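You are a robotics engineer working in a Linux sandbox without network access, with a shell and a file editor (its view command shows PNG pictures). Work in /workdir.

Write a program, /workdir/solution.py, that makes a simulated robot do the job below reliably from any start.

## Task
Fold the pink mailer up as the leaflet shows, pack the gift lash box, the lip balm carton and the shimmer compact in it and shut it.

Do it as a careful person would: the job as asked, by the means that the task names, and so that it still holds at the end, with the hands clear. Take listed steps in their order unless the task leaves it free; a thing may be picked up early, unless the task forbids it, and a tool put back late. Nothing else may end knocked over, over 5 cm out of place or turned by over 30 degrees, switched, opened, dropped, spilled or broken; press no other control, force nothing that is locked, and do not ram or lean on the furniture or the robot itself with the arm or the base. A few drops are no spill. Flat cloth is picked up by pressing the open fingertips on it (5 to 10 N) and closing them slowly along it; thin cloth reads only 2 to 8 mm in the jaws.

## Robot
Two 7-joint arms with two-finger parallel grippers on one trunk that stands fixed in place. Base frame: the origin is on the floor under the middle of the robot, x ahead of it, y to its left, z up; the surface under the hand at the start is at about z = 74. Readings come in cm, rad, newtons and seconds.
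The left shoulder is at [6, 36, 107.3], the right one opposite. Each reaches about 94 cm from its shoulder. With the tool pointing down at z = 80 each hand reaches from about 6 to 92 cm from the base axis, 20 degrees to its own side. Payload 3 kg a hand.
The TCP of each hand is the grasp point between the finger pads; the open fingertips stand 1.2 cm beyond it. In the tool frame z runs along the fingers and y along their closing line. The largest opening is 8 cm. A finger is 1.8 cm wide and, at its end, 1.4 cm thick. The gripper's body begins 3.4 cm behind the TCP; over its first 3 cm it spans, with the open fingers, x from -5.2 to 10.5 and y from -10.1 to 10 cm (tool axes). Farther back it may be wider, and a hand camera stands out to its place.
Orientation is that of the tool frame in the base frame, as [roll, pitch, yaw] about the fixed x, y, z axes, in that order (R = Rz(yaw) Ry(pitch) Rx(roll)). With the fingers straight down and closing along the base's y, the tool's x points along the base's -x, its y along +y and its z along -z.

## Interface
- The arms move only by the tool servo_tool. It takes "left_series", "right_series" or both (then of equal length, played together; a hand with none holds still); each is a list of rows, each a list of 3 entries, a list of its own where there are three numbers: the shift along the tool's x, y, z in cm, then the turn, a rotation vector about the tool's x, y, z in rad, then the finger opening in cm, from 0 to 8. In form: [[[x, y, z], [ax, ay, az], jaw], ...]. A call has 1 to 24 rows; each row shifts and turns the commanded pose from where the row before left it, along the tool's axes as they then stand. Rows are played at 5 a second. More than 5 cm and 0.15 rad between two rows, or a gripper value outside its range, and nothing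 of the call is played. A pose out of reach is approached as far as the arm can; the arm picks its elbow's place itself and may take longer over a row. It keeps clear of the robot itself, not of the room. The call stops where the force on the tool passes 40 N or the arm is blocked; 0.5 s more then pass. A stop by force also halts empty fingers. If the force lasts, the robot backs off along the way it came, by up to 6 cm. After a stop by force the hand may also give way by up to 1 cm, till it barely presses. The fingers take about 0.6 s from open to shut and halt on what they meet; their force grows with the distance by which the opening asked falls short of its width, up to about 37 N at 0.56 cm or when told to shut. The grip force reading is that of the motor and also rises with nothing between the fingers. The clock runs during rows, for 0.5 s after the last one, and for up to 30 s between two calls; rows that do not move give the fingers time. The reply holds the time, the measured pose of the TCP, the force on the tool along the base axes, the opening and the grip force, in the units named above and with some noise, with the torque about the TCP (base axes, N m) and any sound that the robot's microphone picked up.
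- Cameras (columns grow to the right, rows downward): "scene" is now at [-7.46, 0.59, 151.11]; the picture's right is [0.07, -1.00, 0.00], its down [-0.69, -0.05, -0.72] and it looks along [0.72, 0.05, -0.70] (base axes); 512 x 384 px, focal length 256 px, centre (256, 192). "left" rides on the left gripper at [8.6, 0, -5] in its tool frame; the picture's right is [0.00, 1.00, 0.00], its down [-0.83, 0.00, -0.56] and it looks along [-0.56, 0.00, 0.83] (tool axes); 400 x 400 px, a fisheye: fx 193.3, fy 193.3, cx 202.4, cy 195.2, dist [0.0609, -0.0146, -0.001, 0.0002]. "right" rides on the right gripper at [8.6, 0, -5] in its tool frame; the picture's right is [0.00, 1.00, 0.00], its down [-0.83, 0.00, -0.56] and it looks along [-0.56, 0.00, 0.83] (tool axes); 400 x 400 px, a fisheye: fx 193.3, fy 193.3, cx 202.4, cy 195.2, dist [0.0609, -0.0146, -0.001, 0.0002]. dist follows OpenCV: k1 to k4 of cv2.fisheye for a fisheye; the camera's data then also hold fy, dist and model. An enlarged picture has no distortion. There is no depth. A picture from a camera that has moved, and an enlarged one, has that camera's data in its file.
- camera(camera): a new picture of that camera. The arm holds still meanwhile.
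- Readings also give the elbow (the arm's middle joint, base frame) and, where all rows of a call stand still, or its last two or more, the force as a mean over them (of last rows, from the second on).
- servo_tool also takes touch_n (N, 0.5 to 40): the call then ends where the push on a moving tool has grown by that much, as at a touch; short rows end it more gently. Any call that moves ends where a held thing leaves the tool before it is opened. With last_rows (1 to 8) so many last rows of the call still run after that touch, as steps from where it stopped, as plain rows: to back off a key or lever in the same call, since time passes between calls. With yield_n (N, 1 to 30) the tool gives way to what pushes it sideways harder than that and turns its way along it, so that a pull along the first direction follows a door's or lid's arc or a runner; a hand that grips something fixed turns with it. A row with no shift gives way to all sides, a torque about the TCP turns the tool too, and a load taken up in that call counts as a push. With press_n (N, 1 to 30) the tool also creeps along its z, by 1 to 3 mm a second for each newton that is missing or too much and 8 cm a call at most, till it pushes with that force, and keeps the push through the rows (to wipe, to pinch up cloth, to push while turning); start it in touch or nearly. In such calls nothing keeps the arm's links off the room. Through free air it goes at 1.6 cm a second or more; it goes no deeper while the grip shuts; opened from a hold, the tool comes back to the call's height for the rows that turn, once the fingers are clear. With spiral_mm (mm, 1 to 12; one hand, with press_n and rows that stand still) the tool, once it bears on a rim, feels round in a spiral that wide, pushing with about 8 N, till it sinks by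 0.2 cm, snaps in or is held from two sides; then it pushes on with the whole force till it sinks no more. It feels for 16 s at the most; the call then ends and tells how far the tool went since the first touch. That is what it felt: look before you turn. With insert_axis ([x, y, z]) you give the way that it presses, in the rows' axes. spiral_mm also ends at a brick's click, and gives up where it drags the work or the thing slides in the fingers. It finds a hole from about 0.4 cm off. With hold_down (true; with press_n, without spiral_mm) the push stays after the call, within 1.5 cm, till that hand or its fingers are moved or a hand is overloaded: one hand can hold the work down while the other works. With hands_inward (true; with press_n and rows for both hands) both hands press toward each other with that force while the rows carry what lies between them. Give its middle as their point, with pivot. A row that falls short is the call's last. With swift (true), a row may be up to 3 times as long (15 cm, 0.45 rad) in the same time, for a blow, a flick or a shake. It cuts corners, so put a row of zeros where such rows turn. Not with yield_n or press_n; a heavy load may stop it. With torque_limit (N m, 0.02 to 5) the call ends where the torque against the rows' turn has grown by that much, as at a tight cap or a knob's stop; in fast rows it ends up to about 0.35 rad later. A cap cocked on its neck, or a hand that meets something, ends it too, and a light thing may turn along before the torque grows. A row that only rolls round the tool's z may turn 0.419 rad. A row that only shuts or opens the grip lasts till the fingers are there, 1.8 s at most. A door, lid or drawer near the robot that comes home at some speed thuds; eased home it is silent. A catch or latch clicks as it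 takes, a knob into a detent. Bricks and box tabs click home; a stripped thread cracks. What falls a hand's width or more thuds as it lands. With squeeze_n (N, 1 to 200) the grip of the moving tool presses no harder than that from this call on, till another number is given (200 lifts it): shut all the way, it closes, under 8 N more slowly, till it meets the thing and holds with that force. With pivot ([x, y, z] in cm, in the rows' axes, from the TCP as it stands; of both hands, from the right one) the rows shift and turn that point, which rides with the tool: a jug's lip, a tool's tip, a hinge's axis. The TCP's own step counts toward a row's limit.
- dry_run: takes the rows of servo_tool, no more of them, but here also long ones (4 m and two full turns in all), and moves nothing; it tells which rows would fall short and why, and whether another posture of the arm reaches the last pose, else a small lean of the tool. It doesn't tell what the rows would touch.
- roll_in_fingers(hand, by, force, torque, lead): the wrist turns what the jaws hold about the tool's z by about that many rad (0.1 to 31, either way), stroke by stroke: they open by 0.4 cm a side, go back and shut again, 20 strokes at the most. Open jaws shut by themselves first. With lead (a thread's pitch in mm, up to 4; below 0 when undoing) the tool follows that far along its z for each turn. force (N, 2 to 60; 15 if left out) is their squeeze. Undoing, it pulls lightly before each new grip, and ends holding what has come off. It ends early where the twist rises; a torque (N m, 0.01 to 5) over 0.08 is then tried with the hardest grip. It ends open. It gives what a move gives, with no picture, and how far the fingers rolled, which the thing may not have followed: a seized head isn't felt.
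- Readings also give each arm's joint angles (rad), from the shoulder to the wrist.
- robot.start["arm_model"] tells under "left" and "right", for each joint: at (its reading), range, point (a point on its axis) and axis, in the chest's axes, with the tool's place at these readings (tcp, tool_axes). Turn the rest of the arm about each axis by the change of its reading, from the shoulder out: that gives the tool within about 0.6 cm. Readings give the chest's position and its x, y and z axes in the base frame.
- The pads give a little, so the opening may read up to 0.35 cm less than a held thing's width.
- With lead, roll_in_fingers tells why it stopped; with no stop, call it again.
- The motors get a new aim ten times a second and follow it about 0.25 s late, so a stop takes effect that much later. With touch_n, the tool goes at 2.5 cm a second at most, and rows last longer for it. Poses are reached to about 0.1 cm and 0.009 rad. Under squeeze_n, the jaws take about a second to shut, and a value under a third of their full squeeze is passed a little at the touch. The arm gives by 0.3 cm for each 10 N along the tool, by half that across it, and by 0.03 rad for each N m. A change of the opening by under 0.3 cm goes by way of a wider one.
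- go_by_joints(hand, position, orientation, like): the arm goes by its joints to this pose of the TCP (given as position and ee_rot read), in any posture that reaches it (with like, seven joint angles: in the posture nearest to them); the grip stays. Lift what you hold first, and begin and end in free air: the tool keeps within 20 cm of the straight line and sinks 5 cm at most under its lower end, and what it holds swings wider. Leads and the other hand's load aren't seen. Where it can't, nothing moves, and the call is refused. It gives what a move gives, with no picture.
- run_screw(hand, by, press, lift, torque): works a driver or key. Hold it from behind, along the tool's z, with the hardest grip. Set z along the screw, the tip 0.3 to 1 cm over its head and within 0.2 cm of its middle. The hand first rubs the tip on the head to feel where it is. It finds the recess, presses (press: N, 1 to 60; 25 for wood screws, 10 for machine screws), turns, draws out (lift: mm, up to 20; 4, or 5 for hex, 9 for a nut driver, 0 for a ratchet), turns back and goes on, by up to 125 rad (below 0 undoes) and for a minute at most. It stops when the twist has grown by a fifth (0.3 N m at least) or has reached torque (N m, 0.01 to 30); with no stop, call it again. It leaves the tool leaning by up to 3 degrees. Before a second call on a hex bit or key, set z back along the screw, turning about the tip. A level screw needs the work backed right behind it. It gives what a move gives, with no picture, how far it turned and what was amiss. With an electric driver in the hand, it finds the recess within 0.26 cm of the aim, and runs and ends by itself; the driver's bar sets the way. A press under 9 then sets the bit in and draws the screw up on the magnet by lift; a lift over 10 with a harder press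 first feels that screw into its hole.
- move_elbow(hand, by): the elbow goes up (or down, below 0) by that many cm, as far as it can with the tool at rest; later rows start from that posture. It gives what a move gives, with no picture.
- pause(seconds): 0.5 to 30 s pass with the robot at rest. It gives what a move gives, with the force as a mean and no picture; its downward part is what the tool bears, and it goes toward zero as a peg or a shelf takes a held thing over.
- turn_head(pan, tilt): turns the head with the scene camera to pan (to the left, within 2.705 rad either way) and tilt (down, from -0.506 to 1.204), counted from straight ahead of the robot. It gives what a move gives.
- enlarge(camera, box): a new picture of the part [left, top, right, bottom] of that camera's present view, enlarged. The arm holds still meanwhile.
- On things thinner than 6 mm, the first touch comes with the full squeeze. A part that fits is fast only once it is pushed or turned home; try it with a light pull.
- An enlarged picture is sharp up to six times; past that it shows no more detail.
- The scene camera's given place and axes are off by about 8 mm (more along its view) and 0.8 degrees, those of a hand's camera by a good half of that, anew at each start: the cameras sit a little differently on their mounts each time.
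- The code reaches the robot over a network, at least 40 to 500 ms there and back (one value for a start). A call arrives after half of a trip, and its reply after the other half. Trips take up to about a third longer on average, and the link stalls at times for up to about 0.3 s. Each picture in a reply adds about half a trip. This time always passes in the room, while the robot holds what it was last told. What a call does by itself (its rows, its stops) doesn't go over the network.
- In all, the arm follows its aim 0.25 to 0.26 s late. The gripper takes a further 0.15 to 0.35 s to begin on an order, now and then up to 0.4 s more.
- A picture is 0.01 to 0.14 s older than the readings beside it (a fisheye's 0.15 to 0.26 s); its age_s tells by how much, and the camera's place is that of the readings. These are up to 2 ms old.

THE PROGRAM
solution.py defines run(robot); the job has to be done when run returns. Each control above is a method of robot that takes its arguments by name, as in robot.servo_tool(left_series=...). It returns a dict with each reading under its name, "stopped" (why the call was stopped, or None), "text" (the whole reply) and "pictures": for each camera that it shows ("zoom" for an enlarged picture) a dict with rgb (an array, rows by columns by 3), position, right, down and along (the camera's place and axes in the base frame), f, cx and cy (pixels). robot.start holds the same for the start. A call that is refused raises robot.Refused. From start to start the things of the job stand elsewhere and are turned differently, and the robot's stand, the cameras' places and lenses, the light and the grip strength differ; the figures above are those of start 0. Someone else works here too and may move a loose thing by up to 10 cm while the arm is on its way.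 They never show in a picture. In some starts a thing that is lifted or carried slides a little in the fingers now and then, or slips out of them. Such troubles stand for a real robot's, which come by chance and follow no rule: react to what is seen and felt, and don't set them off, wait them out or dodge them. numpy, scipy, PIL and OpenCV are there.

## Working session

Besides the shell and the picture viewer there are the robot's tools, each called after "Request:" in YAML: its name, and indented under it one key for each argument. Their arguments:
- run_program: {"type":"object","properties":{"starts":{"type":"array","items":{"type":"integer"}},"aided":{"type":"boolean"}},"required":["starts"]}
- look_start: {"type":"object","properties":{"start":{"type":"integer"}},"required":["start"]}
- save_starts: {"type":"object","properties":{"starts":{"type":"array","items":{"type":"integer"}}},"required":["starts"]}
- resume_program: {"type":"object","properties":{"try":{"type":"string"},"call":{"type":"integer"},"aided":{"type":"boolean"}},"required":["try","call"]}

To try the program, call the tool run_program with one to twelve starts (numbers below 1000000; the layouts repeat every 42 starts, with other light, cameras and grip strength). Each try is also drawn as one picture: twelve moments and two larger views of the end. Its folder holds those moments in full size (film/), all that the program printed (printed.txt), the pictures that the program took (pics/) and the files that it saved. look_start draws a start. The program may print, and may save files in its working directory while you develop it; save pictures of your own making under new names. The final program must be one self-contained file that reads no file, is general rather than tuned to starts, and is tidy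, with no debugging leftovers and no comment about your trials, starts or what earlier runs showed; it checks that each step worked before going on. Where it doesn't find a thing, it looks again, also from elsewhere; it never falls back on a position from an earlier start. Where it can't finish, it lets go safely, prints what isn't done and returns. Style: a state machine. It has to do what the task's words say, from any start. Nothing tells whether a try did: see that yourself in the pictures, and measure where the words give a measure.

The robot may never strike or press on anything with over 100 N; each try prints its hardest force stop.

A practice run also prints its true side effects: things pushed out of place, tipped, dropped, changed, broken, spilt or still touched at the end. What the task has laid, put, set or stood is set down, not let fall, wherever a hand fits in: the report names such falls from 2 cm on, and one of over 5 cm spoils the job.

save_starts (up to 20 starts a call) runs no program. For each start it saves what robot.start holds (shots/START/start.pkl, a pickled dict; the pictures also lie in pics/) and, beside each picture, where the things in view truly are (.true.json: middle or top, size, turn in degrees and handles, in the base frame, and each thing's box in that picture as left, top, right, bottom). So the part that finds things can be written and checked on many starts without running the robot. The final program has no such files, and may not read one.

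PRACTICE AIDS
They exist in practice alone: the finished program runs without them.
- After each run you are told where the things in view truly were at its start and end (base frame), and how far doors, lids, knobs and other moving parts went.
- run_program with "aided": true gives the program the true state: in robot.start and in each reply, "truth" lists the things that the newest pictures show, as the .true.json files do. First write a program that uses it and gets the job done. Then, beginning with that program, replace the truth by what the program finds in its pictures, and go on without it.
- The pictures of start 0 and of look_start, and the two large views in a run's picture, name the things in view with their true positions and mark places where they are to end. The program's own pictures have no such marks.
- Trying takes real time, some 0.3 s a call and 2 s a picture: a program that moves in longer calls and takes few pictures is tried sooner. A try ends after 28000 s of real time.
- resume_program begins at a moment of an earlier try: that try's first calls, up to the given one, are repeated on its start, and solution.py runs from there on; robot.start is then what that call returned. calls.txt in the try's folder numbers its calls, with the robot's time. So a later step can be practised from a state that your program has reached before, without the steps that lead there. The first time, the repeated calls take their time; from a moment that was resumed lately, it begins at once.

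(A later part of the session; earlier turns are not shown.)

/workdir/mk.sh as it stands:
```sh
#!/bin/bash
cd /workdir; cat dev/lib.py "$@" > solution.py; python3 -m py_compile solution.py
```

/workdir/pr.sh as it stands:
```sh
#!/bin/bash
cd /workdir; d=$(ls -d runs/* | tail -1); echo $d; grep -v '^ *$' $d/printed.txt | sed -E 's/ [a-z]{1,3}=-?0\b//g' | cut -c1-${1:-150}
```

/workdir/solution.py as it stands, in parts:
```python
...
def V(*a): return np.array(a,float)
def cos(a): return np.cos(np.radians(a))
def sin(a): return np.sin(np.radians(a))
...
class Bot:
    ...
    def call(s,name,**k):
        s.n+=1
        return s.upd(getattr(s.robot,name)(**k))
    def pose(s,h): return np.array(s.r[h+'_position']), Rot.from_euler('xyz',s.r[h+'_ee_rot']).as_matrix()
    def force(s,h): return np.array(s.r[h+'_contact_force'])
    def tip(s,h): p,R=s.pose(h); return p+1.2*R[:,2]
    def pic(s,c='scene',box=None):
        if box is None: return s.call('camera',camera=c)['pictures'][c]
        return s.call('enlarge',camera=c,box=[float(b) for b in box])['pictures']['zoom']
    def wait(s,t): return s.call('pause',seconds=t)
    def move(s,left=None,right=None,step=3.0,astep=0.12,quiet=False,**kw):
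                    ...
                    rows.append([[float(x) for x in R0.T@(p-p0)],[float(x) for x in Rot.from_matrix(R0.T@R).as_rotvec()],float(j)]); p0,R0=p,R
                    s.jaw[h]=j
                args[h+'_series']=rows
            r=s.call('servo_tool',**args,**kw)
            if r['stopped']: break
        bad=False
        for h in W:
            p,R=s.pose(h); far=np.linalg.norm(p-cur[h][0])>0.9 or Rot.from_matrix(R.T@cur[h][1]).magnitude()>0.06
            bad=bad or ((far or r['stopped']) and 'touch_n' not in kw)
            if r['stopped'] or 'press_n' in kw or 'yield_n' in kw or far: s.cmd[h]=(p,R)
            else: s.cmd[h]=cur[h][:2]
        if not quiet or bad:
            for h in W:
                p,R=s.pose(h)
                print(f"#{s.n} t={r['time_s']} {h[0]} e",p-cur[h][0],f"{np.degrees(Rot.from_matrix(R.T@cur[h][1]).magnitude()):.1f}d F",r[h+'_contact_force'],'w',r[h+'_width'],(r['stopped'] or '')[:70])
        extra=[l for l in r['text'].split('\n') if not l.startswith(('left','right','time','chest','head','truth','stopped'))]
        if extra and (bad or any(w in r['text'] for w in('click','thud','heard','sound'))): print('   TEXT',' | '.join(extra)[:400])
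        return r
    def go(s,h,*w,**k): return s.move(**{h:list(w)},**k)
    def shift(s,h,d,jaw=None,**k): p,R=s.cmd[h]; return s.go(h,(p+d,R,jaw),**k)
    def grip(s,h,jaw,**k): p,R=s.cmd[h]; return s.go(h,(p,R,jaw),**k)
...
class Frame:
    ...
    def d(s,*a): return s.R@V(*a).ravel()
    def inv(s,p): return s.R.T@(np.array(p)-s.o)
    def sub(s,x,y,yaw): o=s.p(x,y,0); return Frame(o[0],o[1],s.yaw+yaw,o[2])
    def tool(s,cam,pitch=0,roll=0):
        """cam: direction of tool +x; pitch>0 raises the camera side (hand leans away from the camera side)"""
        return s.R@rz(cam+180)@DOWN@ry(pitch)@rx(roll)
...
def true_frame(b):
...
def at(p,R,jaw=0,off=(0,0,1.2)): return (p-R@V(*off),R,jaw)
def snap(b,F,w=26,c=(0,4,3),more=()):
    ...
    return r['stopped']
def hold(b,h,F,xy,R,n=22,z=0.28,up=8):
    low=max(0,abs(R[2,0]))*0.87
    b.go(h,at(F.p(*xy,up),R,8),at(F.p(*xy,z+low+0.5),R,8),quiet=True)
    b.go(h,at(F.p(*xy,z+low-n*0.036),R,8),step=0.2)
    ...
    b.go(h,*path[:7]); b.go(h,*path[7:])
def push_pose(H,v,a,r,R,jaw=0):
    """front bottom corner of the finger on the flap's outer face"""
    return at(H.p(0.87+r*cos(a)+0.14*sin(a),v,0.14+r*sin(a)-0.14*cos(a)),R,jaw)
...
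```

```bash
cd /workdir
python3 - <<'E'
import re
s=open('/workdir/dev/lib.py').read()
a=s.index('def hold(');c=s.index('def push_pose')
s=s[:a]+'''def hold(b,h,F,xy,R,n=26,z=0.28,up=8,jaw=8):
    low=abs(R[2,0])*0.87
    b.go(h,at(F.p(*xy,up),R,jaw),at(F.p(*xy,z+low+0.6),R,jaw),quiet=True)
    b.go(h,at(F.p(*xy,z+low),R,jaw),step=0.2,quiet=True)
    p,R=b.cmd[h]
    b.go(h,*[(p,R,jaw)]*8,press_n=n,hold_down=True,insert_axis=[float(x) for x in R.T@V(0,0,-1)])
def lift(b,h,H,v,L,R,pre=0.3,upto=80,up=8):
    """friction lift of a flat flap of length L about the hinge at H's origin"""
    b.go(h,at(H.p(L+1.5,v,up),R),at(H.p(L+1.5,v,1.5),R),quiet=True)
    b.go(h,at(H.p(L+1.5,v,0.4),R),step=0.6,quiet=True)
    b.go(h,at(H.p(L+1.5,v,0.1),R),step=0.1,quiet=True)
    b.go(h,at(H.p(L+0.1,v,0.1),R),step=0.06,touch_n=3,quiet=True)
    t=H.inv(b.tip(h)); print('   edge at',t-V(.87,0,0),'for',L,b.force(h))
    u0=t[0]-0.87-L
    path=[at(H.p(u0+0.87+(L-pre)*cos(a),v,0.1+(L-pre)*sin(a)),R) for a in np.linspace(0,upto,17)]
    b.go(h,*path[:2]); b.go(h,*path[2:7]); b.go(h,*path[7:])
'''+s[c:]
open('/workdir/dev/lib.py','w').write(s)
E
cat > dev/e5.py <<'E'
def run_(robot):
    b=Bot(robot); F=true_frame(b); print(F)
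    hold(b,'left',F,(-3,10),F.tool(90))
    H=F.sub(0,-6.4,-90); R=F.tool(-90); v=3; h='right'
    lift(b,h,H,v,6.3,R)
    snap(b,F)
    b.go(h,*[push_pose(H,v,a,4.8,R) for a in np.linspace(88,152,9)]); b.wait(5); snap(b,F)
    b.go(h,*[push_pose(H,v,a,4.8,R) for a in np.linspace(152,90,7)],at(H.p(3,v,5),R),at(H.p(3,v,10),R))
    b.shift('left',V(0,0,10)); snap(b,F); F=true_frame(b); print(F)
    b.go('left',at(F.p(-25,5,18),F.tool(180)))
    R=F.tool(0)
    b.go(h,at(F.p(4,-6.4,10),R,4),at(F.p(4,-6.4,3.5),R,4)); r=b.grip(h,0)
    G=Frame(46,15,-90)
    b.go(h,at(G.p(4,-6.4,3.5),G.tool(0),0),step=1,astep=0.04); b.grip(h,3); b.shift(h,V(0,0,10)); b.shift(h,V(0,-20,5))
    snap(b,G,36); print(true_frame(b))
E
./mk.sh dev/e5.py
```

```text
(no output)
```

Request:
run_program:
  starts: [1]
  aided: true

```text
start 1: the program ran to its end; ended at 58 s after 27 calls; force stops 0; side effects: none; picture: runs/015_start1/film.png
truly, at the start (base frame, cm): pink mailer middle [55.9, 10.0, 74.1], turned -86.0 degrees; gift lash box middle [69.8, -24.9, 75.4], turned -7.0 degrees; pink mailer inside top [56.3, 10.0, 74.3], turned -86.0 degrees; lip balm carton middle [61.1, -23.9, 75.4], turned -7.0 degrees; shimmer compact middle [52.4, -22.8, 75.4], turned -97.0 degrees; pink mailer left back ear middle [64.3, 23.5, 74.1], turned to 0.0 degrees (shut 90.0, open 0.0); pink mailer left lid wing middle [74.1, 23.0, 74.1], turned to 0.0 degrees (shut 90.0, open 0.0); pink mailer left outer wall middle [54.9, 23.4, 74.1], turned to 0.0 degrees (shut 90.0, open 0.0); pink mailer left wall top middle [54.6, 26.9, 74.1], turned to 0.0 degrees (shut 90.0, open 0.0); pink mailer left inner wall middle [54.4, 30.3, 74.1], turned to 0.0 degrees (shut 90.0,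 open 0.0); pink mailer back wall middle [65.5, 10.7, 74.1], turned to -0.0 degrees (shut 90.0, open 0.0); pink mailer lid middle [74.8, 11.5, 74.1], turned to 0.0 degrees (shut 90.0, open 0.0); gift board middle [61.1, -23.9, 74.3], turned -97.0 degrees; pink mailer left front ear middle [45.6, 22.1, 74.1], turned to -0.0 degrees (shut 90.0, open 0.0); pink mailer tuck flap middle [83.8, 12.2, 74.1], turned to -0.0 degrees (shut 90.0, open 0.0); pink mailer front wall middle [46.5, 9.2, 74.1], turned to 0.0 degrees (shut 90.0, open 0.0)
truly, at the end (base frame, cm): pink mailer middle [56.2, 9.9, 74.2], turned -85.0 degrees; gift lash box middle [69.8, -24.9, 75.4], turned -7.0 degrees; pink mailer inside top [56.6, 10.0, 74.3], turned -85.0 degrees; lip balm carton middle [61.1, -23.9, 75.4], turned -7.0 degrees; shimmer compact middle [52.4, -22.8, 75.4], turned -97.0 degrees; pink mailer left inner wall middle [54.6, 30.3, 74.2], turned to -0.0 degrees (shut 90.0, open 0.0); pink mailer left wall top middle [54.8, 26.9, 74.2], turned to -0.0 degrees (shut 90.0, open 0.0); pink mailer right front ear middle [47.8, -3.6, 74.2], turned to -0.0 degrees (shut 90.0, open 0.0); pink mailer left outer wall middle [55.1, 23.4, 74.2], turned to 0.2 degrees (shut 90.0, open 0.0); pink mailer left back ear middle [64.6, 23.5, 74.2], turned to 0.1 degrees (shut 90.0, open 0.0); pink mailer right wall top middle [57.5, -7.0, 74.2], turned to -0.0 degrees (shut 90.0, open 0.0); pink mailer left front ear middle [45.8, 22.0, 74.2], turned to 0.0 degrees (shut 90.0, open 0.0); pink mailer right inner wall middle [57.8, -10.4, 74.2], turned to -0.0 degrees (shut 90.0, open 0.0); pink mailer right outer wall middle [57.3, -3.5, 74.2], turned to 0.1 degrees (shut 90.0, open 0.0);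 pink mailer left lid wing middle [74.3, 23.0, 74.2], turned to 0.1 degrees (shut 90.0, open 0.0); pink mailer front wall middle [46.7, 9.2, 74.2], turned to 0.3 degrees (shut 90.0, open 0.0)
truly, parts that move: pink mailer left back ear turns from 90 (shut) to 0 (open) degrees: 0 at the start, 0 to 0.1 on the way, 0.1 at the end; pink mailer left lid wing turns from 90 (shut) to 0 (open) degrees: 0 at the start, 0 to 0.1 on the way, 0.1 at the end; pink mailer left outer wall turns from 90 (shut) to 0 (open) degrees: 0 at the start, 0 to 0.2 on the way, 0.2 at the end; pink mailer left wall top turns from 90 (shut) to 0 (open) degrees: 0 at the start, 0 to 0 on the way, -0 at the end; pink mailer left inner wall turns from 90 (shut) to 0 (open) degrees: 0 at the start, 0 to 0 on the way, -0 at the end; pink mailer back wall turns from 90 (shut) to 0 (open) degrees: -0 at the start, -0 to 1.2 on the way, -0 at the end; pink mailer lid turns from 90 (shut) to 0 (open) degrees: 0 at the start, 0 to 0 on the way, 0 at the end; pink mailer left front ear turns from 90 (shut) to 0 (open) degrees: -0 at the start, -0 to -0 on the way, 0 at the end
```

```bash
cd /workdir && ./pr.sh 130
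```

```text
runs/015_start1
Frame(55.93,10.00,-85.50)
#4 t=11.3 l e [ 0.08 -0.12  0.01] 0.2d F [-9.2, 3.1, 26.2] w 8.01 
   edge at [6.15 3.07 0.07] for 6.3 [-1.1  1.   0.6]
#9 t=23.8 r e [-0.18 -0.11 -0.18] 0.3d F [-5.4, -2.6, 0.1] w 0.02 
#10 t=25.6 r e [ 0.   -0.01  0.03] 0.1d F [0.4, -1.4, 0.1] w 0.02 
#11 t=28.2 r e [-1.07 -0.05 -0.22] 0.2d F [0.0, -0.5, -0.3] w 0.02 
   snap#13 [56.2, 9.9, 74.2] -85.0 tilt 0
#14 t=30.3 r e [-6.11 -0.45  3.27] 0.2d F [0.2, -0.2, 0.3] w 0.02 
   snap#16 [56.2, 9.9, 74.2] -85.0 tilt 0
#17 t=37.7 r e [ 0.17  0.05 -4.21] 0.2d F [-0.9, -0.2, 0.7] w 0.02 
#18 t=39.5 l e [-0.03  0.24 -1.32] 0.3d F [0.0, -1.1, 0.1] w 8.02 
   snap#19 [56.2, 9.9, 74.2] -85.0 tilt 0
Frame(56.20,9.92,-85.43)
#20 t=43.5 l e [-0.09 -0.2   0.05] 0.5d F [1.1, -0.4, -0.1] w 0.0 
#21 t=47.7 r e [ 0.14  0.04 -0.18] 0.3d F [-0.5, 0.2, 0.0] w 4.0 
#22 t=49.1 r e [ 0.11  0.04 -0.18] 0.3d F [0.0, -0.5, -0.4] w 0.01 
#23 t=52.3 r e [ 0.09 -0.01  0.07] 0.2d F [0.2, -1.0, 0.2] w 0.01 
#24 t=53.9 r e [ 0.11 -0.02  0.07] 0.2d F [-1.2, -0.6, 0.5] w 3.0 
#25 t=55.5 r e [ 0.12 -0.02  0.08] 0.2d F [-0.5, -0.6, 0.4] w 3.0 
#26 t=57.7 r e [-0.08 -0.18  0.01] 0.4d F [0.4, 1.3, 0.0] w 3.0 
   snap#27 [56.2, 9.9, 74.2] -85.0 tilt 0
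Frame(56.20,9.90,-85.50)
```

```bash
cd /workdir && cat > dev/e7.py <<'E'
def ang(b,h):
    b.pic(h); return ' '.join(f"{''.join(w[0] for w in x['name'].split()[2:])}={x['now']:.0f}" for x in b.last if 'now' in x and abs(x['now'])>0.6)
def trial(b,h,H,v,L,R,off,jaw,pre,z=0.08,steps=(30,)):
    P=lambda u,w: at(H.p(u,v,w),R,jaw,off)
    b.go(h,P(L+0.8,1.0),quiet=True); b.go(h,P(L+0.8,z),step=0.15,quiet=True)
    b.go(h,P(L-0.7,z),step=0.065,touch_n=3,quiet=True)
    p,Q=b.pose(h); t=H.inv(p+Q@V(*off)); u0=t[0]-L
    print('trial',off,pre,'edge',t)
    a0=0
    for a1 in steps:
        n=max(2,int((a1-a0)/2.5)+1)
        b.go(h,*[P(u0+(L-pre)*cos(a),z+(L-pre)*sin(a)) for a in np.linspace(a0,a1,n)],quiet=True); a0=a1
        p,Q=b.pose(h); print('   ',a1,H.inv(p+Q@V(*off)),H.R.T@b.force(h),ang(b,h))
    b.go(h,P(L+1,3.5),quiet=True)
    b.go(h,P(L-1.2,4.5),P(L-1.2,1),quiet=True) if jaw==0 else b.go(h,P(L-2.5,4.5),P(L-2.5,1),quiet=True)
    b.shift(h,V(0,0,-0.6),step=0.2,quiet=True); b.shift(h,V(0,0,1.5),quiet=True); b.go(h,P(L+0.8,2.0),quiet=True); print('    reset',ang(b,h))
def run_(robot):
    b=Bot(robot); F=true_frame(b); print(F)
    hold(b,'left',F,(3,17),F.tool(90))
    H=F.sub(0,-6.4,-90); R=F.tool(90); v=3; h='right'
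    R=F.tool(-90)
    b.go(h,at(H.p(9,v,8),R))
    trial(b,h,H,v,6.3,R,(-0.87,0,1.2),0,0.3,steps=(0,2.5,5,7.5,10,15,20))
    trial(b,h,H,v,6.3,R,(-0.87,0,1.2),0,0.3,steps=(20,))
    trial(b,h,H,v,6.3,R,(-0.87,0,1.2),0,0.6,steps=(20,))
    trial(b,h,H,v,6.3,R,(-0.87,0,1.2),0,0.1,steps=(20,))
    R=F.tool(0); sy=np.sign(R[:,1]@H.d(1,0,0)); R=F.tool(0,0,3*sy)
    if (R@V(0,sy,0))[2]>0: R=F.tool(0,0,-3*sy)
    b.go(h,at(H.p(5,v,8),R,8))
    trial(b,h,H,v,6.3,R,(0,4*sy,1.2),8,0.3,z=0.14,steps=(0,2.5,5,7.5,10,15,20))
    trial(b,h,H,v,6.3,R,(0,4*sy,1.2),8,0.3,z=0.14,steps=(20,))
    trial(b,h,H,v,6.3,R,(0,4*sy,1.2),8,0.6,z=0.14,steps=(20,))
    snap(b,F)
E
./mk.sh dev/e7.py
```

```text
(no output)
```

Request:
run_program:
  starts: [1]
  aided: true

```text
start 1: the program ran to its end; ended at 153 s after 109 calls; force stops 0; side effects: pr box lid is still touched; picture: runs/016_start1/film.png
truly, at the start (base frame, cm): pink mailer middle [55.9, 10.0, 74.1], turned -86.0 degrees; gift lash box middle [69.8, -24.9, 75.4], turned -7.0 degrees; pink mailer inside top [56.3, 10.0, 74.3], turned -86.0 degrees; lip balm carton middle [61.1, -23.9, 75.4], turned -7.0 degrees; shimmer compact middle [52.4, -22.8, 75.4], turned -97.0 degrees; pink mailer left back ear middle [64.3, 23.5, 74.1], turned to 0.0 degrees (shut 90.0, open 0.0); pink mailer left lid wing middle [74.1, 23.0, 74.1], turned to 0.0 degrees (shut 90.0, open 0.0); pink mailer left outer wall middle [54.9, 23.4, 74.1], turned to 0.0 degrees (shut 90.0, open 0.0); pink mailer left wall top middle [54.6, 26.9, 74.1], turned to 0.0 degrees (shut 90.0, open 0.0); pink mailer left inner wall middle [54.4, 30.3, 74.1], turned to 0.0 degrees (shut 90.0, open 0.0); pink mailer back wall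 middle [65.5, 10.7, 74.1], turned to -0.0 degrees (shut 90.0, open 0.0); pink mailer lid middle [74.8, 11.5, 74.1], turned to 0.0 degrees (shut 90.0, open 0.0); gift board middle [61.1, -23.9, 74.3], turned -97.0 degrees; pink mailer left front ear middle [45.6, 22.1, 74.1], turned to -0.0 degrees (shut 90.0, open 0.0); pink mailer tuck flap middle [83.8, 12.2, 74.1], turned to -0.0 degrees (shut 90.0, open 0.0); pink mailer front wall middle [46.5, 9.2, 74.1], turned to 0.0 degrees (shut 90.0, open 0.0)
truly, at the end (base frame, cm): pink mailer middle [56.5, 9.9, 74.2], turned -86.0 degrees; gift lash box middle [69.8, -24.9, 75.4], turned -7.0 degrees; pink mailer inside top [56.9, 10.0, 74.3], turned -86.0 degrees; lip balm carton middle [61.1, -23.9, 75.4], turned -7.0 degrees; shimmer compact middle [52.4, -22.8, 75.4], turned -97.0 degrees; pink mailer lid middle [75.3, 11.4, 74.1], turned to 0.2 degrees (shut 90.0, open 0.0); pink mailer front wall middle [47.0, 9.2, 74.2], turned to 0.7 degrees (shut 90.0, open 0.0); pink mailer back wall middle [66.0, 10.7, 74.2], turned to -0.2 degrees (shut 90.0, open 0.0); pink mailer right lid wing middle [76.4, -0.1, 74.2], turned to 0.4 degrees (shut 90.0, open 0.0); pink mailer right front ear middle [48.1, -3.6, 74.2], turned to 0.0 degrees (shut 90.0, open 0.0); pink mailer tuck flap middle [84.3, 12.1, 74.2], turned to 0.3 degrees (shut 90.0, open 0.0); pink mailer right back ear middle [66.9, -2.1, 74.2], turned to 0.1 degrees (shut 90.0, open 0.0); pink mailer left lid wing middle [74.6, 23.0, 74.2], turned to 0.2 degrees (shut 90.0, open 0.0); pink mailer right outer wall middle [57.5, -3.5, 74.2], turned to 0.0 degrees (shut 90.0, open 0.0); pink mailer left front ear middle [46.1, 22.0, 74.2], turned to -0.0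 degrees (shut 90.0, open 0.0); pink mailer right wall top middle [57.8, -7.0, 74.2], turned to -0.0 degrees (shut 90.0, open 0.0)
truly, parts that move: pink mailer left back ear turns from 90 (shut) to 0 (open) degrees: 0 at the start, 0 to 0.1 on the way, 0.1 at the end; pink mailer left lid wing turns from 90 (shut) to 0 (open) degrees: 0 at the start, 0 to 0.2 on the way, 0.2 at the end; pink mailer left outer wall turns from 90 (shut) to 0 (open) degrees: 0 at the start, 0 to 0 on the way, -0 at the end; pink mailer left wall top turns from 90 (shut) to 0 (open) degrees: 0 at the start, 0 to 0 on the way, 0 at the end; pink mailer left inner wall turns from 90 (shut) to 0 (open) degrees: 0 at the start, 0 to 0 on the way, 0 at the end; pink mailer back wall turns from 90 (shut) to 0 (open) degrees: -0 at the start, -0.3 to 3.4 on the way, -0.2 at the end; pink mailer lid turns from 90 (shut) to 0 (open) degrees: 0 at the start, 0 to 2.4 on the way, 0.2 at the end; pink mailer left front ear turns from 90 (shut) to 0 (open) degrees: -0 at the start, -0 to -0 on the way, -0 at the end
```

```bash
cd /workdir && ./pr.sh 130
```

```text
runs/016_start1
Frame(55.93,10.00,-85.50)
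#4 t=11.1 l e [ 0.13 -0.03  0.01] 0.2d F [-9.8, 3.2, 25.4] w 8.02 
#5 t=14.9 r e [-0.14  0.05 -0.14] 0.1d F [0.5, -0.4, -1.1] w 0.02 
trial (-0.87, 0, 1.2) 0.3 edge [6.14 3.02 0.13]
    0 [6.01 3.01 0.02] [6.49 0.89 3.1 ] 
    2.5 [5.98 3.02 0.19] [ 3.41 -0.07 -0.3 ] 
    5 [5.96 3.04 0.45] [ 5.87 -0.56 -0.4 ] l=1
    7.5 [5.95 3.03 0.76] [ 4.92  0.01 -1.6 ] l=1 bw=1
    10 [5.95 3.04 0.98] [7.14 0.24 1.  ] l=1 bw=1
    15 [5.92 3.03 1.5 ] [9.9  0.83 0.6 ] l=2 bw=2
    20 [5.86 3.01 1.95] [11.46  1.61  0.6 ] l=2 bw=3
    reset 
trial (-0.87, 0, 1.2) 0.3 edge [6.84 3.01 0.03]
    20 [6.29 3.02 2.15] [ 0.02  0.2  -0.6 ] 
    reset 
trial (-0.87, 0, 1.2) 0.6 edge [5.97 2.99 0.09]
    20 [5.69 2.95 1.84] [15.42 -0.31  0.4 ] l=2 bw=3
    reset 
trial (-0.87, 0, 1.2) 0.1 edge [5.83 3.09 0.13]
    20 [5.68 2.97 2.02] [ 8.34  2.75 -0.6 ] l=2 bw=3
    reset 
#62 t=97.5 r e [0.06 0.04 0.07] 0.5d F [-0.3, -1.1, 0.3] w 7.99 
trial (0, np.float64(4.0), 1.2) 0.3 edge [5.78 2.93 0.21]
    0 [5.75 2.94 0.13] [ 6.28 -0.49  0.4 ] 
    2.5 [5.75 2.95 0.32] [ 5.86 -2.07 -0.2 ] 
    5 [5.75 2.97 0.63] [ 5.69 -1.65  0.1 ] bw=1
    7.5 [5.74 2.98 0.97] [ 6.67  0.58 -0.7 ] l=1 bw=1
    10 [5.71 2.97 1.16] [ 6.75  0.37 -1.5 ] l=1 bw=2
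    15 [5.7  2.96 1.6 ] [ 8.44  0.24 -0.1 ] l=2 bw=2
    20 [5.63 2.94 2.13] [11.47  1.71  0.3 ] fw=1 l=2 bw=3
#81 t=120.5 r e [-2.24 -0.09  2.87] 0.1d F [0.1, 1.0, -0.5] w 7.99 
    reset fw=1
trial (0, np.float64(4.0), 1.2) 0.3 edge [7.13 3.05 0.05]
    20 [6.53 3.01 2.16] [ 0.02  0.2  -0.2 ] fw=1
#92 t=133.9 r e [-2.17 -0.17  2.94] 0.3d F [0.0, 0.4, 0.4] w 7.99 
    reset fw=1
trial (0, np.float64(4.0), 1.2) 0.6 edge [7.08 2.97 0.09]
    20 [6.26 2.99 1.99] [0.  0.  0.1] fw=1
#103 t=148.1 r e [-2.17 -0.15  2.93] 0.2d F [0.3, 0.4, 1.0] w 7.99 
#105 t=150.5 r e [ 0.16 -0.01 -1.06] 0.1d F [0.3, 0.3, 0.3] w 7.99 
    reset fw=1
   snap#109 [56.5, 9.9, 74.2] -86.0 tilt 0 fw=1
```

```bash
cd /workdir
cat > dev/e8.py <<'E'
def rows(b,h,d,n):
    p,R=b.cmd[h]; return [[[float(x) for x in R.T@d],[0,0,0],b.jaw[h]]]*n
def run_(robot):
    b=Bot(robot); F=Frame(48,5,-90,z=88)
    first=True
    for name,Rl,jl,Rr,jr,d in [
        ('par vert',F.tool(180),8,F.tool(0),0,V(1,0,0)),
        ('par l30',F.tool(180,-30),8,F.tool(0),0,V(1,0,0)),
        ('par l50',F.tool(180,-50),8,F.tool(0),0,V(1,0,0)),
        ('par l50 r20',F.tool(180,-50),8,F.tool(0,-20),0,V(1,0,0)),
        ('T l40',F.tool(180,-40),8,F.tool(-90),8,V(1,0,0)),
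        ('T vert',F.tool(180),8,F.tool(-90),8,V(1,0,0)),
        ('collinear',F.tool(-90),8,F.tool(-90),8,V(1,0,0)),
        ('left behind vert',F.tool(90),8,F.tool(-90),0,V(0,-1,0)),
        ('left behind 30',F.tool(90,-30),8,F.tool(-90),0,V(0,-1,0)),
        ('left at side, right cam front',F.tool(180,-45),8,F.tool(-90),0,V(.6,-.8,0)),
        ]:
        o=V(0,6,0) if d[1] else V(0,0,0)
        b.go('right',at(F.p(35,-5,0),F.tool(0)),quiet=True)
        b.go('left',at(F.p(*o),F.tool(180),jl),at(F.p(*o),Rl,jl),quiet=True)
        b.go('right',at(F.p(o+d*27),Rr,jr),quiet=True)
        r=b.call('dry_run',right_series=rows(b,'right',-F.d(d),24))
        if first: print(r['text'][:900]); first=False
        r=b.go('right',at(F.p(o+d*3),Rr,jr),step=1,quiet=True)
        print(name,F.inv(b.tip('right'))-F.inv(b.tip('left')),b.r['left_joint angles'],b.r['right_joint angles'])
        b.go('right',at(F.p(o+d*27),Rr,jr),quiet=True)
E
./mk.sh dev/e8.py
```

```text
(no output)
```

Request:
run_program:
  starts: [1]

```text
start 1: the program ran to its end; ended at 169 s after 62 calls; force stops 4, the hardest at 51 N; side effects: none; picture: runs/017_start1/film.png
truly, at the start (base frame, cm): pink mailer middle [55.9, 10.0, 74.1], turned -86.0 degrees; gift lash box middle [69.8, -24.9, 75.4], turned -7.0 degrees; pink mailer inside top [56.3, 10.0, 74.3], turned -86.0 degrees; lip balm carton middle [61.1, -23.9, 75.4], turned -7.0 degrees; shimmer compact middle [52.4, -22.8, 75.4], turned -97.0 degrees; pink mailer left back ear middle [64.3, 23.5, 74.1], turned to 0.0 degrees (shut 90.0, open 0.0); pink mailer left lid wing middle [74.1, 23.0, 74.1], turned to 0.0 degrees (shut 90.0, open 0.0); pink mailer left outer wall middle [54.9, 23.4, 74.1], turned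 to 0.0 degrees (shut 90.0, open 0.0); pink mailer left wall top middle [54.6, 26.9, 74.1], turned to 0.0 degrees (shut 90.0, open 0.0); pink mailer left inner wall middle [54.4, 30.3, 74.1], turned to 0.0 degrees (shut 90.0, open 0.0); pink mailer back wall middle [65.5, 10.7, 74.1], turned to -0.0 degrees (shut 90.0, open 0.0); pink mailer lid middle [74.8, 11.5, 74.1], turned to 0.0 degrees (shut 90.0, open 0.0); gift board middle [61.1, -23.9, 74.3], turned -97.0 degrees; pink mailer left front ear middle [45.6, 22.1, 74.1], turned to -0.0 degrees (shut 90.0, open 0.0); pink mailer tuck flap middle [83.8, 12.2, 74.1], turned to -0.0 degrees (shut 90.0, open 0.0); pink mailer front wall middle [46.5, 9.2, 74.1], turned to 0.0 degrees (shut 90.0, open 0.0)
truly, at the end (base frame, cm): pink mailer middle [55.9, 10.0, 74.1], turned -86.0 degrees; gift lash box middle [69.8, -24.9, 75.4], turned -7.0 degrees; pink mailer inside top [56.3, 10.0, 74.3], turned -86.0 degrees; lip balm carton middle [61.1, -23.9, 75.4], turned -7.0 degrees; shimmer compact middle [52.4, -22.8, 75.4], turned -97.0 degrees; pink mailer front wall middle [46.5, 9.2, 74.1], turned to 0.0 degrees (shut 90.0, open 0.0); pink mailer right outer wall middle [57.0, -3.5, 74.1], turned to 0.0 degrees (shut 90.0, open 0.0); pink mailer back wall middle [65.5, 10.7, 74.1], turned to -0.0 degrees (shut 90.0, open 0.0); pink mailer right front ear middle [47.6, -3.6, 74.1], turned to -0.0 degrees (shut 90.0, open 0.0); pink mailer right wall top middle [57.3, -6.9, 74.1], turned to 0.0 degrees (shut 90.0, open 0.0); pink mailer right back ear middle [66.3, -2.1, 74.1], turned to 0.0 degrees (shut 90.0, open 0.0); pink mailer left outer wall middle [54.9, 23.4, 74.1], turned to 0.0 degrees (shut 90.0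, open 0.0); pink mailer left front ear middle [45.6, 22.1, 74.1], turned to -0.0 degrees (shut 90.0, open 0.0); pink mailer right inner wall middle [57.5, -10.4, 74.1], turned to 0.0 degrees (shut 90.0, open 0.0); pink mailer left back ear middle [64.3, 23.5, 74.1], turned to 0.0 degrees (shut 90.0, open 0.0); pink mailer left wall top middle [54.6, 26.9, 74.1], turned to 0.0 degrees (shut 90.0, open 0.0)
truly, parts that move: pink mailer left back ear turns from 90 (shut) to 0 (open) degrees: 0 at the start, 0 to 0 on the way, 0 at the end; pink mailer left lid wing turns from 90 (shut) to 0 (open) degrees: 0 at the start, 0 to 0 on the way, 0 at the end; pink mailer left outer wall turns from 90 (shut) to 0 (open) degrees: 0 at the start, 0 to 0 on the way, 0 at the end; pink mailer left wall top turns from 90 (shut) to 0 (open) degrees: 0 at the start, 0 to 0 on the way, 0 at the end; pink mailer left inner wall turns from 90 (shut) to 0 (open) degrees: 0 at the start, 0 to 0 on the way, 0 at the end; pink mailer back wall turns from 90 (shut) to 0 (open) degrees: -0 at the start, -0 to -0 on the way, -0 at the end; pink mailer lid turns from 90 (shut) to 0 (open) degrees: 0 at the start, 0 to 0 on the way, 0 at the end; pink mailer left front ear turns from 90 (shut) to 0 (open) degrees: -0 at the start, -0 to -0 on the way, -0 at the end
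```

```bash
cd /workdir && ./pr.sh 420
```

```text
runs/017_start1
right hand would fall short: row 18, 19, 20, 21, 22, 23, 24 (row 18: the arm would meet the other arm; short by 0.9 cm and 0.0 rad; no clear posture reaches the last pose from here; it does with the tool turned by [0.367, 0.367, 0.0] rad about the base axes)
#5 t=14.3 r e [-0.05 -7.23 -0.09] 0.5d F [1.5, -4.7, -1.1] w 0.0 
par vert [10.3   0.08 -0.15] [0.244, 0.215, 0.384, 2.332, -0.133, 0.606, -0.84] [-0.007, 0.253, 0.627, 2.323, -0.239, 0.628, -0.77]
#11 t=27.2 r e [ 0.2  -2.96  0.06] 1.4d F [-0.6, -18.5, 1.8] w 0.0 
par l30 [ 6.42 -0.06 -0.01] [-0.22, 0.239, 0.803, 2.445, 0.935, 0.365, -1.88] [0.024, 0.333, 0.66, 2.232, -0.305, 0.649, -0.672]
#12 t=29.6 r e [-0.25  0.62  0.8 ] 1.7d F [0.0, 0.1, 0.0] w 0.0 
par l50 [ 3.85  0.05 -0.29] [-0.476, 0.347, 0.955, 2.429, 1.4, 0.532, -2.442] [0.099, 0.384, 0.628, 2.161, -0.333, 0.684, -0.614]
par l50 r20 [ 2.97  0.13 -0.17] [-0.457, 0.346, 0.958, 2.426, 1.379, 0.504, -2.4] [0.188, 0.307, 0.518, 2.313, 0.339, 0.361, -1.204]
#29 t=74.5 r e [ 0.54 -5.04 -0.48] 3.9d F [-0.2, -0.7, -0.2] w 7.99 stopped in row 22 (left hand): the force on the tool passed its limit 
   TEXT stops so far: 1, the hardest at 47 N
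T l40 [ 9.49 -0.17 -0.79] [-0.417, 0.284, 0.918, 2.436, 1.285, 0.466, -2.281] [-0.099, 0.332, 0.733, 2.285, -0.3, 0.592, 0.869]
#32 t=82.5 l e [0.64 1.61 0.36] 3.8d F [0.6, -0.2, 0.3] w 8.02 
   TEXT stops so far: 1, the hardest at 47 N
#35 t=91.0 r e [ 0.37 -8.59 -0.35] 1.9d F [0.2, 0.3, -0.2] w 7.99 stopped in row 18 (left hand): the force on the tool passed its limit 
   TEXT stops so far: 2, the hardest at 48 N
T vert [14.45 -0.73 -0.42] [0.101, 0.187, 0.452, 2.398, 0.028, 0.508, -1.03] [-0.188, 0.274, 0.77, 2.349, -0.288, 0.597, 0.801]
#38 t=100.4 l e [ 0.43  1.4  -0.1 ] 2.3d F [0.4, 0.2, -0.6] w 8.02 
   TEXT stops so far: 2, the hardest at 48 N
#41 t=107.8 r e [  0.3  -13.42  -0.24] 3.8d F [0.8, -0.8, 0.0] w 7.98 stopped in row 14 (left hand): the force on the tool passed its limit 
   TEXT stops so far: 3, the hardest at 51 N
collinear [19.11 -0.47  0.12] [0.305, 0.182, 0.258, 2.398, 0.11, 0.513, 0.483] [-0.332, 0.188, 0.826, 2.457, -0.164, 0.531, 0.644]
#45 t=120.2 l e [ 0.24  1.41 -0.13] 3.3d F [0.8, 0.0, -0.1] w 8.02 
   TEXT stops so far: 3, the hardest at 51 N
#48 t=126.2 r e [-18.1   -0.    -0.21] 0.8d F [-0.2, 0.4, 0.5] w 0.01 
   TEXT stops so far: 3, the hardest at 51 N
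left behind vert [  1.45 -21.4   -0.04] [-0.145, 0.394, 0.684, 2.175, -0.325, 0.653, -2.375] [-0.946, -0.384, 1.972, 2.395, 0.565, 0.684, 0.592]
#55 t=146.4 r e [-7.52 -0.12  0.05] 0.1d F [0.0, -0.2, -0.1] w 0.01 
   TEXT stops so far: 3, the hardest at 51 N
left behind 30 [  0.21 -10.54   0.06] [-0.115, 0.714, 0.723, 1.698, -0.173, 1.339, -2.484] [-1.335, -0.51, 2.152, 2.171, 0.623, 0.775, 0.405]
#61 t=166.1 r e [-3.63 -2.88  0.14] 2.7d F [-0.8, -1.0, 0.5] w 0.01 stopped in row 21 (left hand): the force on the tool passed its limit 
   TEXT stops so far: 4, the hardest at 51 N
left at side, right cam front [ 5.82 -6.77  0.37] [-0.688, 0.684, 1.122, 2.311, 0.642, 0.323, -1.941] [-0.229, 0.463, 0.937, 2.201, -0.555, 0.7, 1.063]
```

```bash
cd /workdir
cat >> dev/lib.py <<'E'
def ang(b,h):
    b.pic(h); return ' '.join(f"{''.join(w[0] for w in x['name'].split()[2:])}={x['now']:.0f}" for x in b.last if 'now' in x and abs(x['now'])>0.6)
def pad_tool(H,cam,roll=2.5):
    R=H.tool(cam); sy=np.sign(R[:,1]@H.d(1,0,0))
    R=Rot.from_rotvec(H.d(0,1,0)*np.radians(roll)).as_matrix()@R
    return R,(0,4*sy,1.2)
def flift(b,h,H,v,L,R,off,jaw,z=0.15,n=6,tops=(1.5,3.0,4.5),up=8,verbose=True):
    P=lambda u,w: at(H.p(u,v,w),R,jaw,off)
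    def where(): p,Q=b.pose(h); return H.inv(p+Q@V(*off))
    b.go(h,P(L+0.8,up),P(L+0.8,1.2),quiet=True); b.go(h,P(L+0.8,0.5),step=0.4,quiet=True); b.go(h,P(L+0.8,z),step=0.1,quiet=True)
    ax=[float(x) for x in R.T@H.d(-1,0,0)]
    b.go(h,*[P(L+0.8,z)]*10,press_n=n,insert_axis=ax,quiet=True); print('   edge',where(),H.R.T@b.force(h))
    for w in tops:
        b.shift(h,V(0,0,w-where()[2]),step=0.15,press_n=n,insert_axis=ax,quiet=True)
        t=where(); print('   ',t,f'r={np.hypot(t[0],t[2]):.2f}',H.R.T@b.force(h),b.r['stopped'] or '',ang(b,h) if verbose else '')
    return where()
E
cat > dev/e5.py <<'E'
def run_(robot):
    b=Bot(robot); F=true_frame(b); print(F)
    hold(b,'left',F,(-4,-0.5),F.tool(180,-30))
    H=F.sub(0,-6.4,-90); v=4; h='right'
    R,off=pad_tool(H,90)
    t=flift(b,h,H,v,6.3,R,off,8,tops=(1,2,3,4,5))
    snap(b,F)
E
./mk.sh dev/e5.py
```

```text
(no output)
```

Request:
run_program:
  starts: [1]
  aided: true

```text
start 1: the program ran to its end; ended at 29 s after 19 calls; force stops 1, the hardest at 40 N; side effects: pr box is still touched; picture: runs/018_start1/film.png
truly, at the start (base frame, cm): pink mailer middle [55.9, 10.0, 74.1], turned -86.0 degrees; gift lash box middle [69.8, -24.9, 75.4], turned -7.0 degrees; pink mailer inside top [56.3, 10.0, 74.3], turned -86.0 degrees; lip balm carton middle [61.1, -23.9, 75.4], turned -7.0 degrees; shimmer compact middle [52.4, -22.8, 75.4], turned -97.0 degrees; pink mailer left back ear middle [64.3, 23.5, 74.1], turned to 0.0 degrees (shut 90.0, open 0.0); pink mailer left lid wing middle [74.1, 23.0, 74.1], turned to 0.0 degrees (shut 90.0, open 0.0); pink mailer left outer wall middle [54.9, 23.4, 74.1], turned to 0.0 degrees (shut 90.0, open 0.0); pink mailer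 left wall top middle [54.6, 26.9, 74.1], turned to 0.0 degrees (shut 90.0, open 0.0); pink mailer left inner wall middle [54.4, 30.3, 74.1], turned to 0.0 degrees (shut 90.0, open 0.0); pink mailer back wall middle [65.5, 10.7, 74.1], turned to -0.0 degrees (shut 90.0, open 0.0); pink mailer lid middle [74.8, 11.5, 74.1], turned to 0.0 degrees (shut 90.0, open 0.0); gift board middle [61.1, -23.9, 74.3], turned -97.0 degrees; pink mailer left front ear middle [45.6, 22.1, 74.1], turned to -0.0 degrees (shut 90.0, open 0.0); pink mailer tuck flap middle [83.8, 12.2, 74.1], turned to -0.0 degrees (shut 90.0, open 0.0); pink mailer front wall middle [46.5, 9.2, 74.1], turned to 0.0 degrees (shut 90.0, open 0.0)
truly, at the end (base frame, cm): pink mailer middle [56.2, 10.1, 74.1], turned -85.0 degrees; gift lash box middle [69.8, -24.9, 75.4], turned -7.0 degrees; pink mailer inside top [56.6, 10.1, 74.3], turned -85.0 degrees; lip balm carton middle [61.1, -23.9, 75.4], turned -7.0 degrees; shimmer compact middle [52.4, -22.8, 75.4], turned -97.0 degrees; pink mailer front wall middle [46.7, 9.2, 74.2], turned to 0.0 degrees (shut 90.0, open 0.0); pink mailer left outer wall middle [54.9, 23.5, 74.2], turned to 0.0 degrees (shut 90.0, open 0.0); pink mailer right front ear middle [48.0, -3.6, 74.2], turned to 0.0 degrees (shut 90.0, open 0.0); pink mailer back wall middle [65.7, 11.0, 74.1], turned to -0.0 degrees (shut 90.0, open 0.0); pink mailer right outer wall middle [57.5, -3.3, 74.1], turned to 0.0 degrees (shut 90.0, open 0.0); pink mailer left front ear middle [45.6, 22.0, 74.2], turned to 0.0 degrees (shut 90.0, open 0.0); pink mailer left wall top middle [54.6, 27.0, 74.2], turned to -0.0 degrees (shut 90.0, open 0.0); pink mailer left back ear middle [64.4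, 23.8, 74.2], turned to 0.0 degrees (shut 90.0, open 0.0); pink mailer right wall top middle [57.8, -6.8, 74.2], turned to -0.0 degrees (shut 90.0, open 0.0); pink mailer left inner wall middle [54.3, 30.4, 74.2], turned to -0.0 degrees (shut 90.0, open 0.0); pink mailer right back ear middle [66.8, -1.8, 74.2], turned to 0.0 degrees (shut 90.0, open 0.0)
truly, parts that move: pink mailer left back ear turns from 90 (shut) to 0 (open) degrees: 0 at the start, 0 to 0 on the way, 0 at the end; pink mailer left lid wing turns from 90 (shut) to 0 (open) degrees: 0 at the start, 0 to 0 on the way, 0 at the end; pink mailer left outer wall turns from 90 (shut) to 0 (open) degrees: 0 at the start, 0 to 0 on the way, 0 at the end; pink mailer left wall top turns from 90 (shut) to 0 (open) degrees: 0 at the start, 0 to 0 on the way, -0 at the end; pink mailer left inner wall turns from 90 (shut) to 0 (open) degrees: 0 at the start, 0 to 0 on the way, -0 at the end; pink mailer back wall turns from 90 (shut) to 0 (open) degrees: -0 at the start, -0 to -0 on the way, -0 at the end; pink mailer lid turns from 90 (shut) to 0 (open) degrees: 0 at the start, 0 to 0 on the way, -0 at the end; pink mailer left front ear turns from 90 (shut) to 0 (open) degrees: -0 at the start, -0 to -0 on the way, 0 at the end
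```

```bash
cd /workdir && ./pr.sh 150
```

```text
runs/018_start1
Frame(55.93,10.00,-85.50)
#3 t=7.9 l e [-0.07 -0.09  0.03] 0.1d F [-6.4, 0.1, 27.6] w 8.02 
#7 t=16.9 r e [ 0.95  0.01 -0.05] 0.4d F [-0.2, -0.1, 0.7] w 8.01 stopped in row 7 (left hand): the force on the tool passed its limit a
   TEXT stops so far: 1, the hardest at 40 N
   edge [6.16 4.07 0.12] [0.21 0.08 0.7 ]
#8 t=18.9 r e [1.11 0.09 0.02] 0.1d F [-0.4, -0.5, -1.1] w 8.01 
   TEXT stops so far: 1, the hardest at 40 N
    [5.05 4.07 1.01] r=5.15 [ 0.44  0.47 -1.1 ]  
#10 t=21.7 r e [ 1.5   0.17 -0.04] 0.0d F [-0.1, 0.4, 0.2] w 8.01 
   TEXT stops so far: 1, the hardest at 40 N
    [3.54 4.02 1.96] r=4.04 [ 0.07 -0.41  0.2 ]  
#12 t=24.0 r e [ 0.86  0.   -0.5 ] 0.0d F [0.0, 0.2, -0.1] w 8.01 
   TEXT stops so far: 1, the hardest at 40 N
    [2.68 4.09 2.5 ] r=3.67 [-0.02 -0.2  -0.1 ]  
#14 t=25.6 r e [ 0.13  0.03 -1.38] 0.0d F [0.3, -0.3, -0.5] w 8.01 
   TEXT stops so far: 1, the hardest at 40 N
    [2.55 4.07 2.62] r=3.65 [-0.28  0.32 -0.5 ]  
#16 t=27.3 r e [ 0.19  0.04 -2.31] 0.0d F [0.2, 0.5, -1.0] w 8.01 
   TEXT stops so far: 1, the hardest at 40 N
    [2.36 4.04 2.69] r=3.58 [-0.24 -0.48 -1.  ]  
   snap#19 [56.2, 10.1, 74.1] -85.0 tilt 0
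```

```bash
cd /workdir && python3 - <<'E'
s=open('/workdir/dev/lib.py').read()
s=s.replace("def hold(b,h,F,xy,R,n=26","def hold(b,h,F,xy,R,n=20")
s=s.replace("""    b.go(h,*[P(L+0.8,z)]*10,press_n=n,insert_axis=ax,quiet=True); print('   edge',where(),H.R.T@b.force(h))
""","""    b.go(h,P(L-0.7,z),step=0.065,touch_n=3,quiet=True); print('   touch',where(),H.R.T@b.force(h))
    b.go(h,*[b.cmd[h]+(jaw,)]*4,press_n=n,insert_axis=ax,quiet=True); print('   edge',where(),H.R.T@b.force(h),b.force('left'),b.force('right'))
""")
s=s.replace("b.r['stopped'] or '',ang(b,h) if verbose else '')","b.r['stopped'] or '',ang(b,h) if verbose else '')\n        if np.hypot(t[0],t[2])<L-1.2: print('LOST'); break")
s=s.replace("bad=bad or ((far or r['stopped']) and 'touch_n' not in kw)","bad=bad or (((far and 'press_n' not in kw) or r['stopped']) and 'touch_n' not in kw)")
s=s.replace("('left','right','time','chest','head','truth','stopped')","('left','right','time','chest','head','truth','stopped','stops so')")
open('/workdir/dev/lib.py','w').write(s)
E
./mk.sh dev/e5.py
```

```text
(no output)
```

Request:
run_program:
  starts: [1]
  aided: true

```text
start 1: the program ran to its end; ended at 27 s after 14 calls; force stops 0; side effects: pr box is still touched; picture: runs/019_start1/film.png
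truly, at the start (base frame, cm): pink mailer middle [55.9, 10.0, 74.1], turned -86.0 degrees; gift lash box middle [69.8, -24.9, 75.4], turned -7.0 degrees; pink mailer inside top [56.3, 10.0, 74.3], turned -86.0 degrees; lip balm carton middle [61.1, -23.9, 75.4], turned -7.0 degrees; shimmer compact middle [52.4, -22.8, 75.4], turned -97.0 degrees; pink mailer left back ear middle [64.3, 23.5, 74.1], turned to 0.0 degrees (shut 90.0, open 0.0); pink mailer left lid wing middle [74.1, 23.0, 74.1], turned to 0.0 degrees (shut 90.0, open 0.0); pink mailer left outer wall middle [54.9, 23.4, 74.1], turned to 0.0 degrees (shut 90.0, open 0.0); pink mailer left wall top middle [54.6, 26.9, 74.1], turned to 0.0 degrees (shut 90.0, open 0.0); pink mailer left inner wall middle [54.4, 30.3, 74.1], turned to 0.0 degrees (shut 90.0, open 0.0); pink mailer back wall middle [65.5, 10.7, 74.1], turned to -0.0 degrees (shut 90.0, open 0.0); pink mailer lid middle [74.8, 11.5, 74.1], turned to 0.0 degrees (shut 90.0, open 0.0); gift board middle [61.1, -23.9, 74.3], turned -97.0 degrees; pink mailer left front ear middle [45.6, 22.1, 74.1], turned to -0.0 degrees (shut 90.0, open 0.0); pink mailer tuck flap middle [83.8, 12.2, 74.1], turned to -0.0 degrees (shut 90.0, open 0.0); pink mailer front wall middle [46.5, 9.2, 74.1], turned to 0.0 degrees (shut 90.0, open 0.0)
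truly, at the end (base frame, cm): pink mailer middle [56.1, 10.0, 74.1], turned -85.0 degrees; gift lash box middle [69.8, -24.9, 75.4], turned -7.0 degrees; pink mailer inside top [56.5, 10.1, 74.3], turned -85.0 degrees; lip balm carton middle [61.1, -23.9, 75.4], turned -7.0 degrees; shimmer compact middle [52.4, -22.8, 75.4], turned -97.0 degrees; pink mailer front wall middle [46.6, 9.2, 74.2], turned to 1.1 degrees (shut 90.0, open 0.0); pink mailer left outer wall middle [54.9, 23.5, 74.1], turned to 0.0 degrees (shut 90.0, open 0.0); pink mailer right front ear middle [47.9, -3.6, 74.2], turned to 0.0 degrees (shut 90.0, open 0.0); pink mailer back wall middle [65.7, 10.9, 74.1], turned to 0.0 degrees (shut 90.0, open 0.0); pink mailer right outer wall middle [57.3, -3.4, 74.1], turned to 0.0 degrees (shut 90.0, open 0.0); pink mailer left front ear middle [45.6, 22.0, 74.2], turned to 0.0 degrees (shut 90.0, open 0.0); pink mailer left wall top middle [54.6, 27.0, 74.2], turned to -0.0 degrees (shut 90.0, open 0.0); pink mailer left back ear middle [64.4, 23.7, 74.2], turned to 0.0 degrees (shut 90.0, open 0.0); pink mailer right wall top middle [57.6, -6.9, 74.2], turned to -0.0 degrees (shut 90.0, open 0.0); pink mailer left inner wall middle [54.3, 30.4, 74.2], turned to -0.0 degrees (shut 90.0, open 0.0); pink mailer right inner wall middle [57.9, -10.3, 74.2], turned to -0.0 degrees (shut 90.0, open 0.0)
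truly, parts that move: pink mailer left back ear turns from 90 (shut) to 0 (open) degrees: 0 at the start, 0 to 0 on the way, 0 at the end; pink mailer left lid wing turns from 90 (shut) to 0 (open) degrees: 0 at the start, 0 to 0 on the way, 0 at the end; pink mailer left outer wall turns from 90 (shut) to 0 (open) degrees: 0 at the start, 0 to 0 on the way, 0 at the end; pink mailer left wall top turns from 90 (shut) to 0 (open) degrees: 0 at the start, 0 to 0 on the way, -0 at the end; pink mailer left inner wall turns from 90 (shut) to 0 (open) degrees: 0 at the start, 0 to 0 on the way, -0 at the end; pink mailer back wall turns from 90 (shut) to 0 (open) degrees: -0 at the start, -0 to -0 on the way, 0 at the end; pink mailer lid turns from 90 (shut) to 0 (open) degrees: 0 at the start, 0 to 0 on the way, -0 at the end; pink mailer left front ear turns from 90 (shut) to 0 (open) degrees: -0 at the start, -0 to -0 on the way, 0 at the end
```

```bash
cd /workdir && ./pr.sh 150
```

```text
runs/019_start1
Frame(55.93,10.00,-85.50)
#3 t=7.9 l e [-0.07 -0.09  0.04] 0.1d F [-4.3, -0.2, 19.9] w 8.02 
   touch [6.23 4.   0.25] [0.05 0.7  0.3 ]
   edge [6.09 4.03 0.19] [ 3.96 -0.71  0.8 ] [-1.5 -0.1 18.9] [-4.   0.4  0.8]
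    [5.44 4.06 1.06] r=5.55 [-0.49  0.14 -0.5 ]  fw=1
    [3.89 4.04 1.95] r=4.35 [-0.36  0.53  0.3 ]  fw=1
LOST
   snap#14 [56.1, 10.0, 74.1] -85.0 tilt 0 fw=1
```

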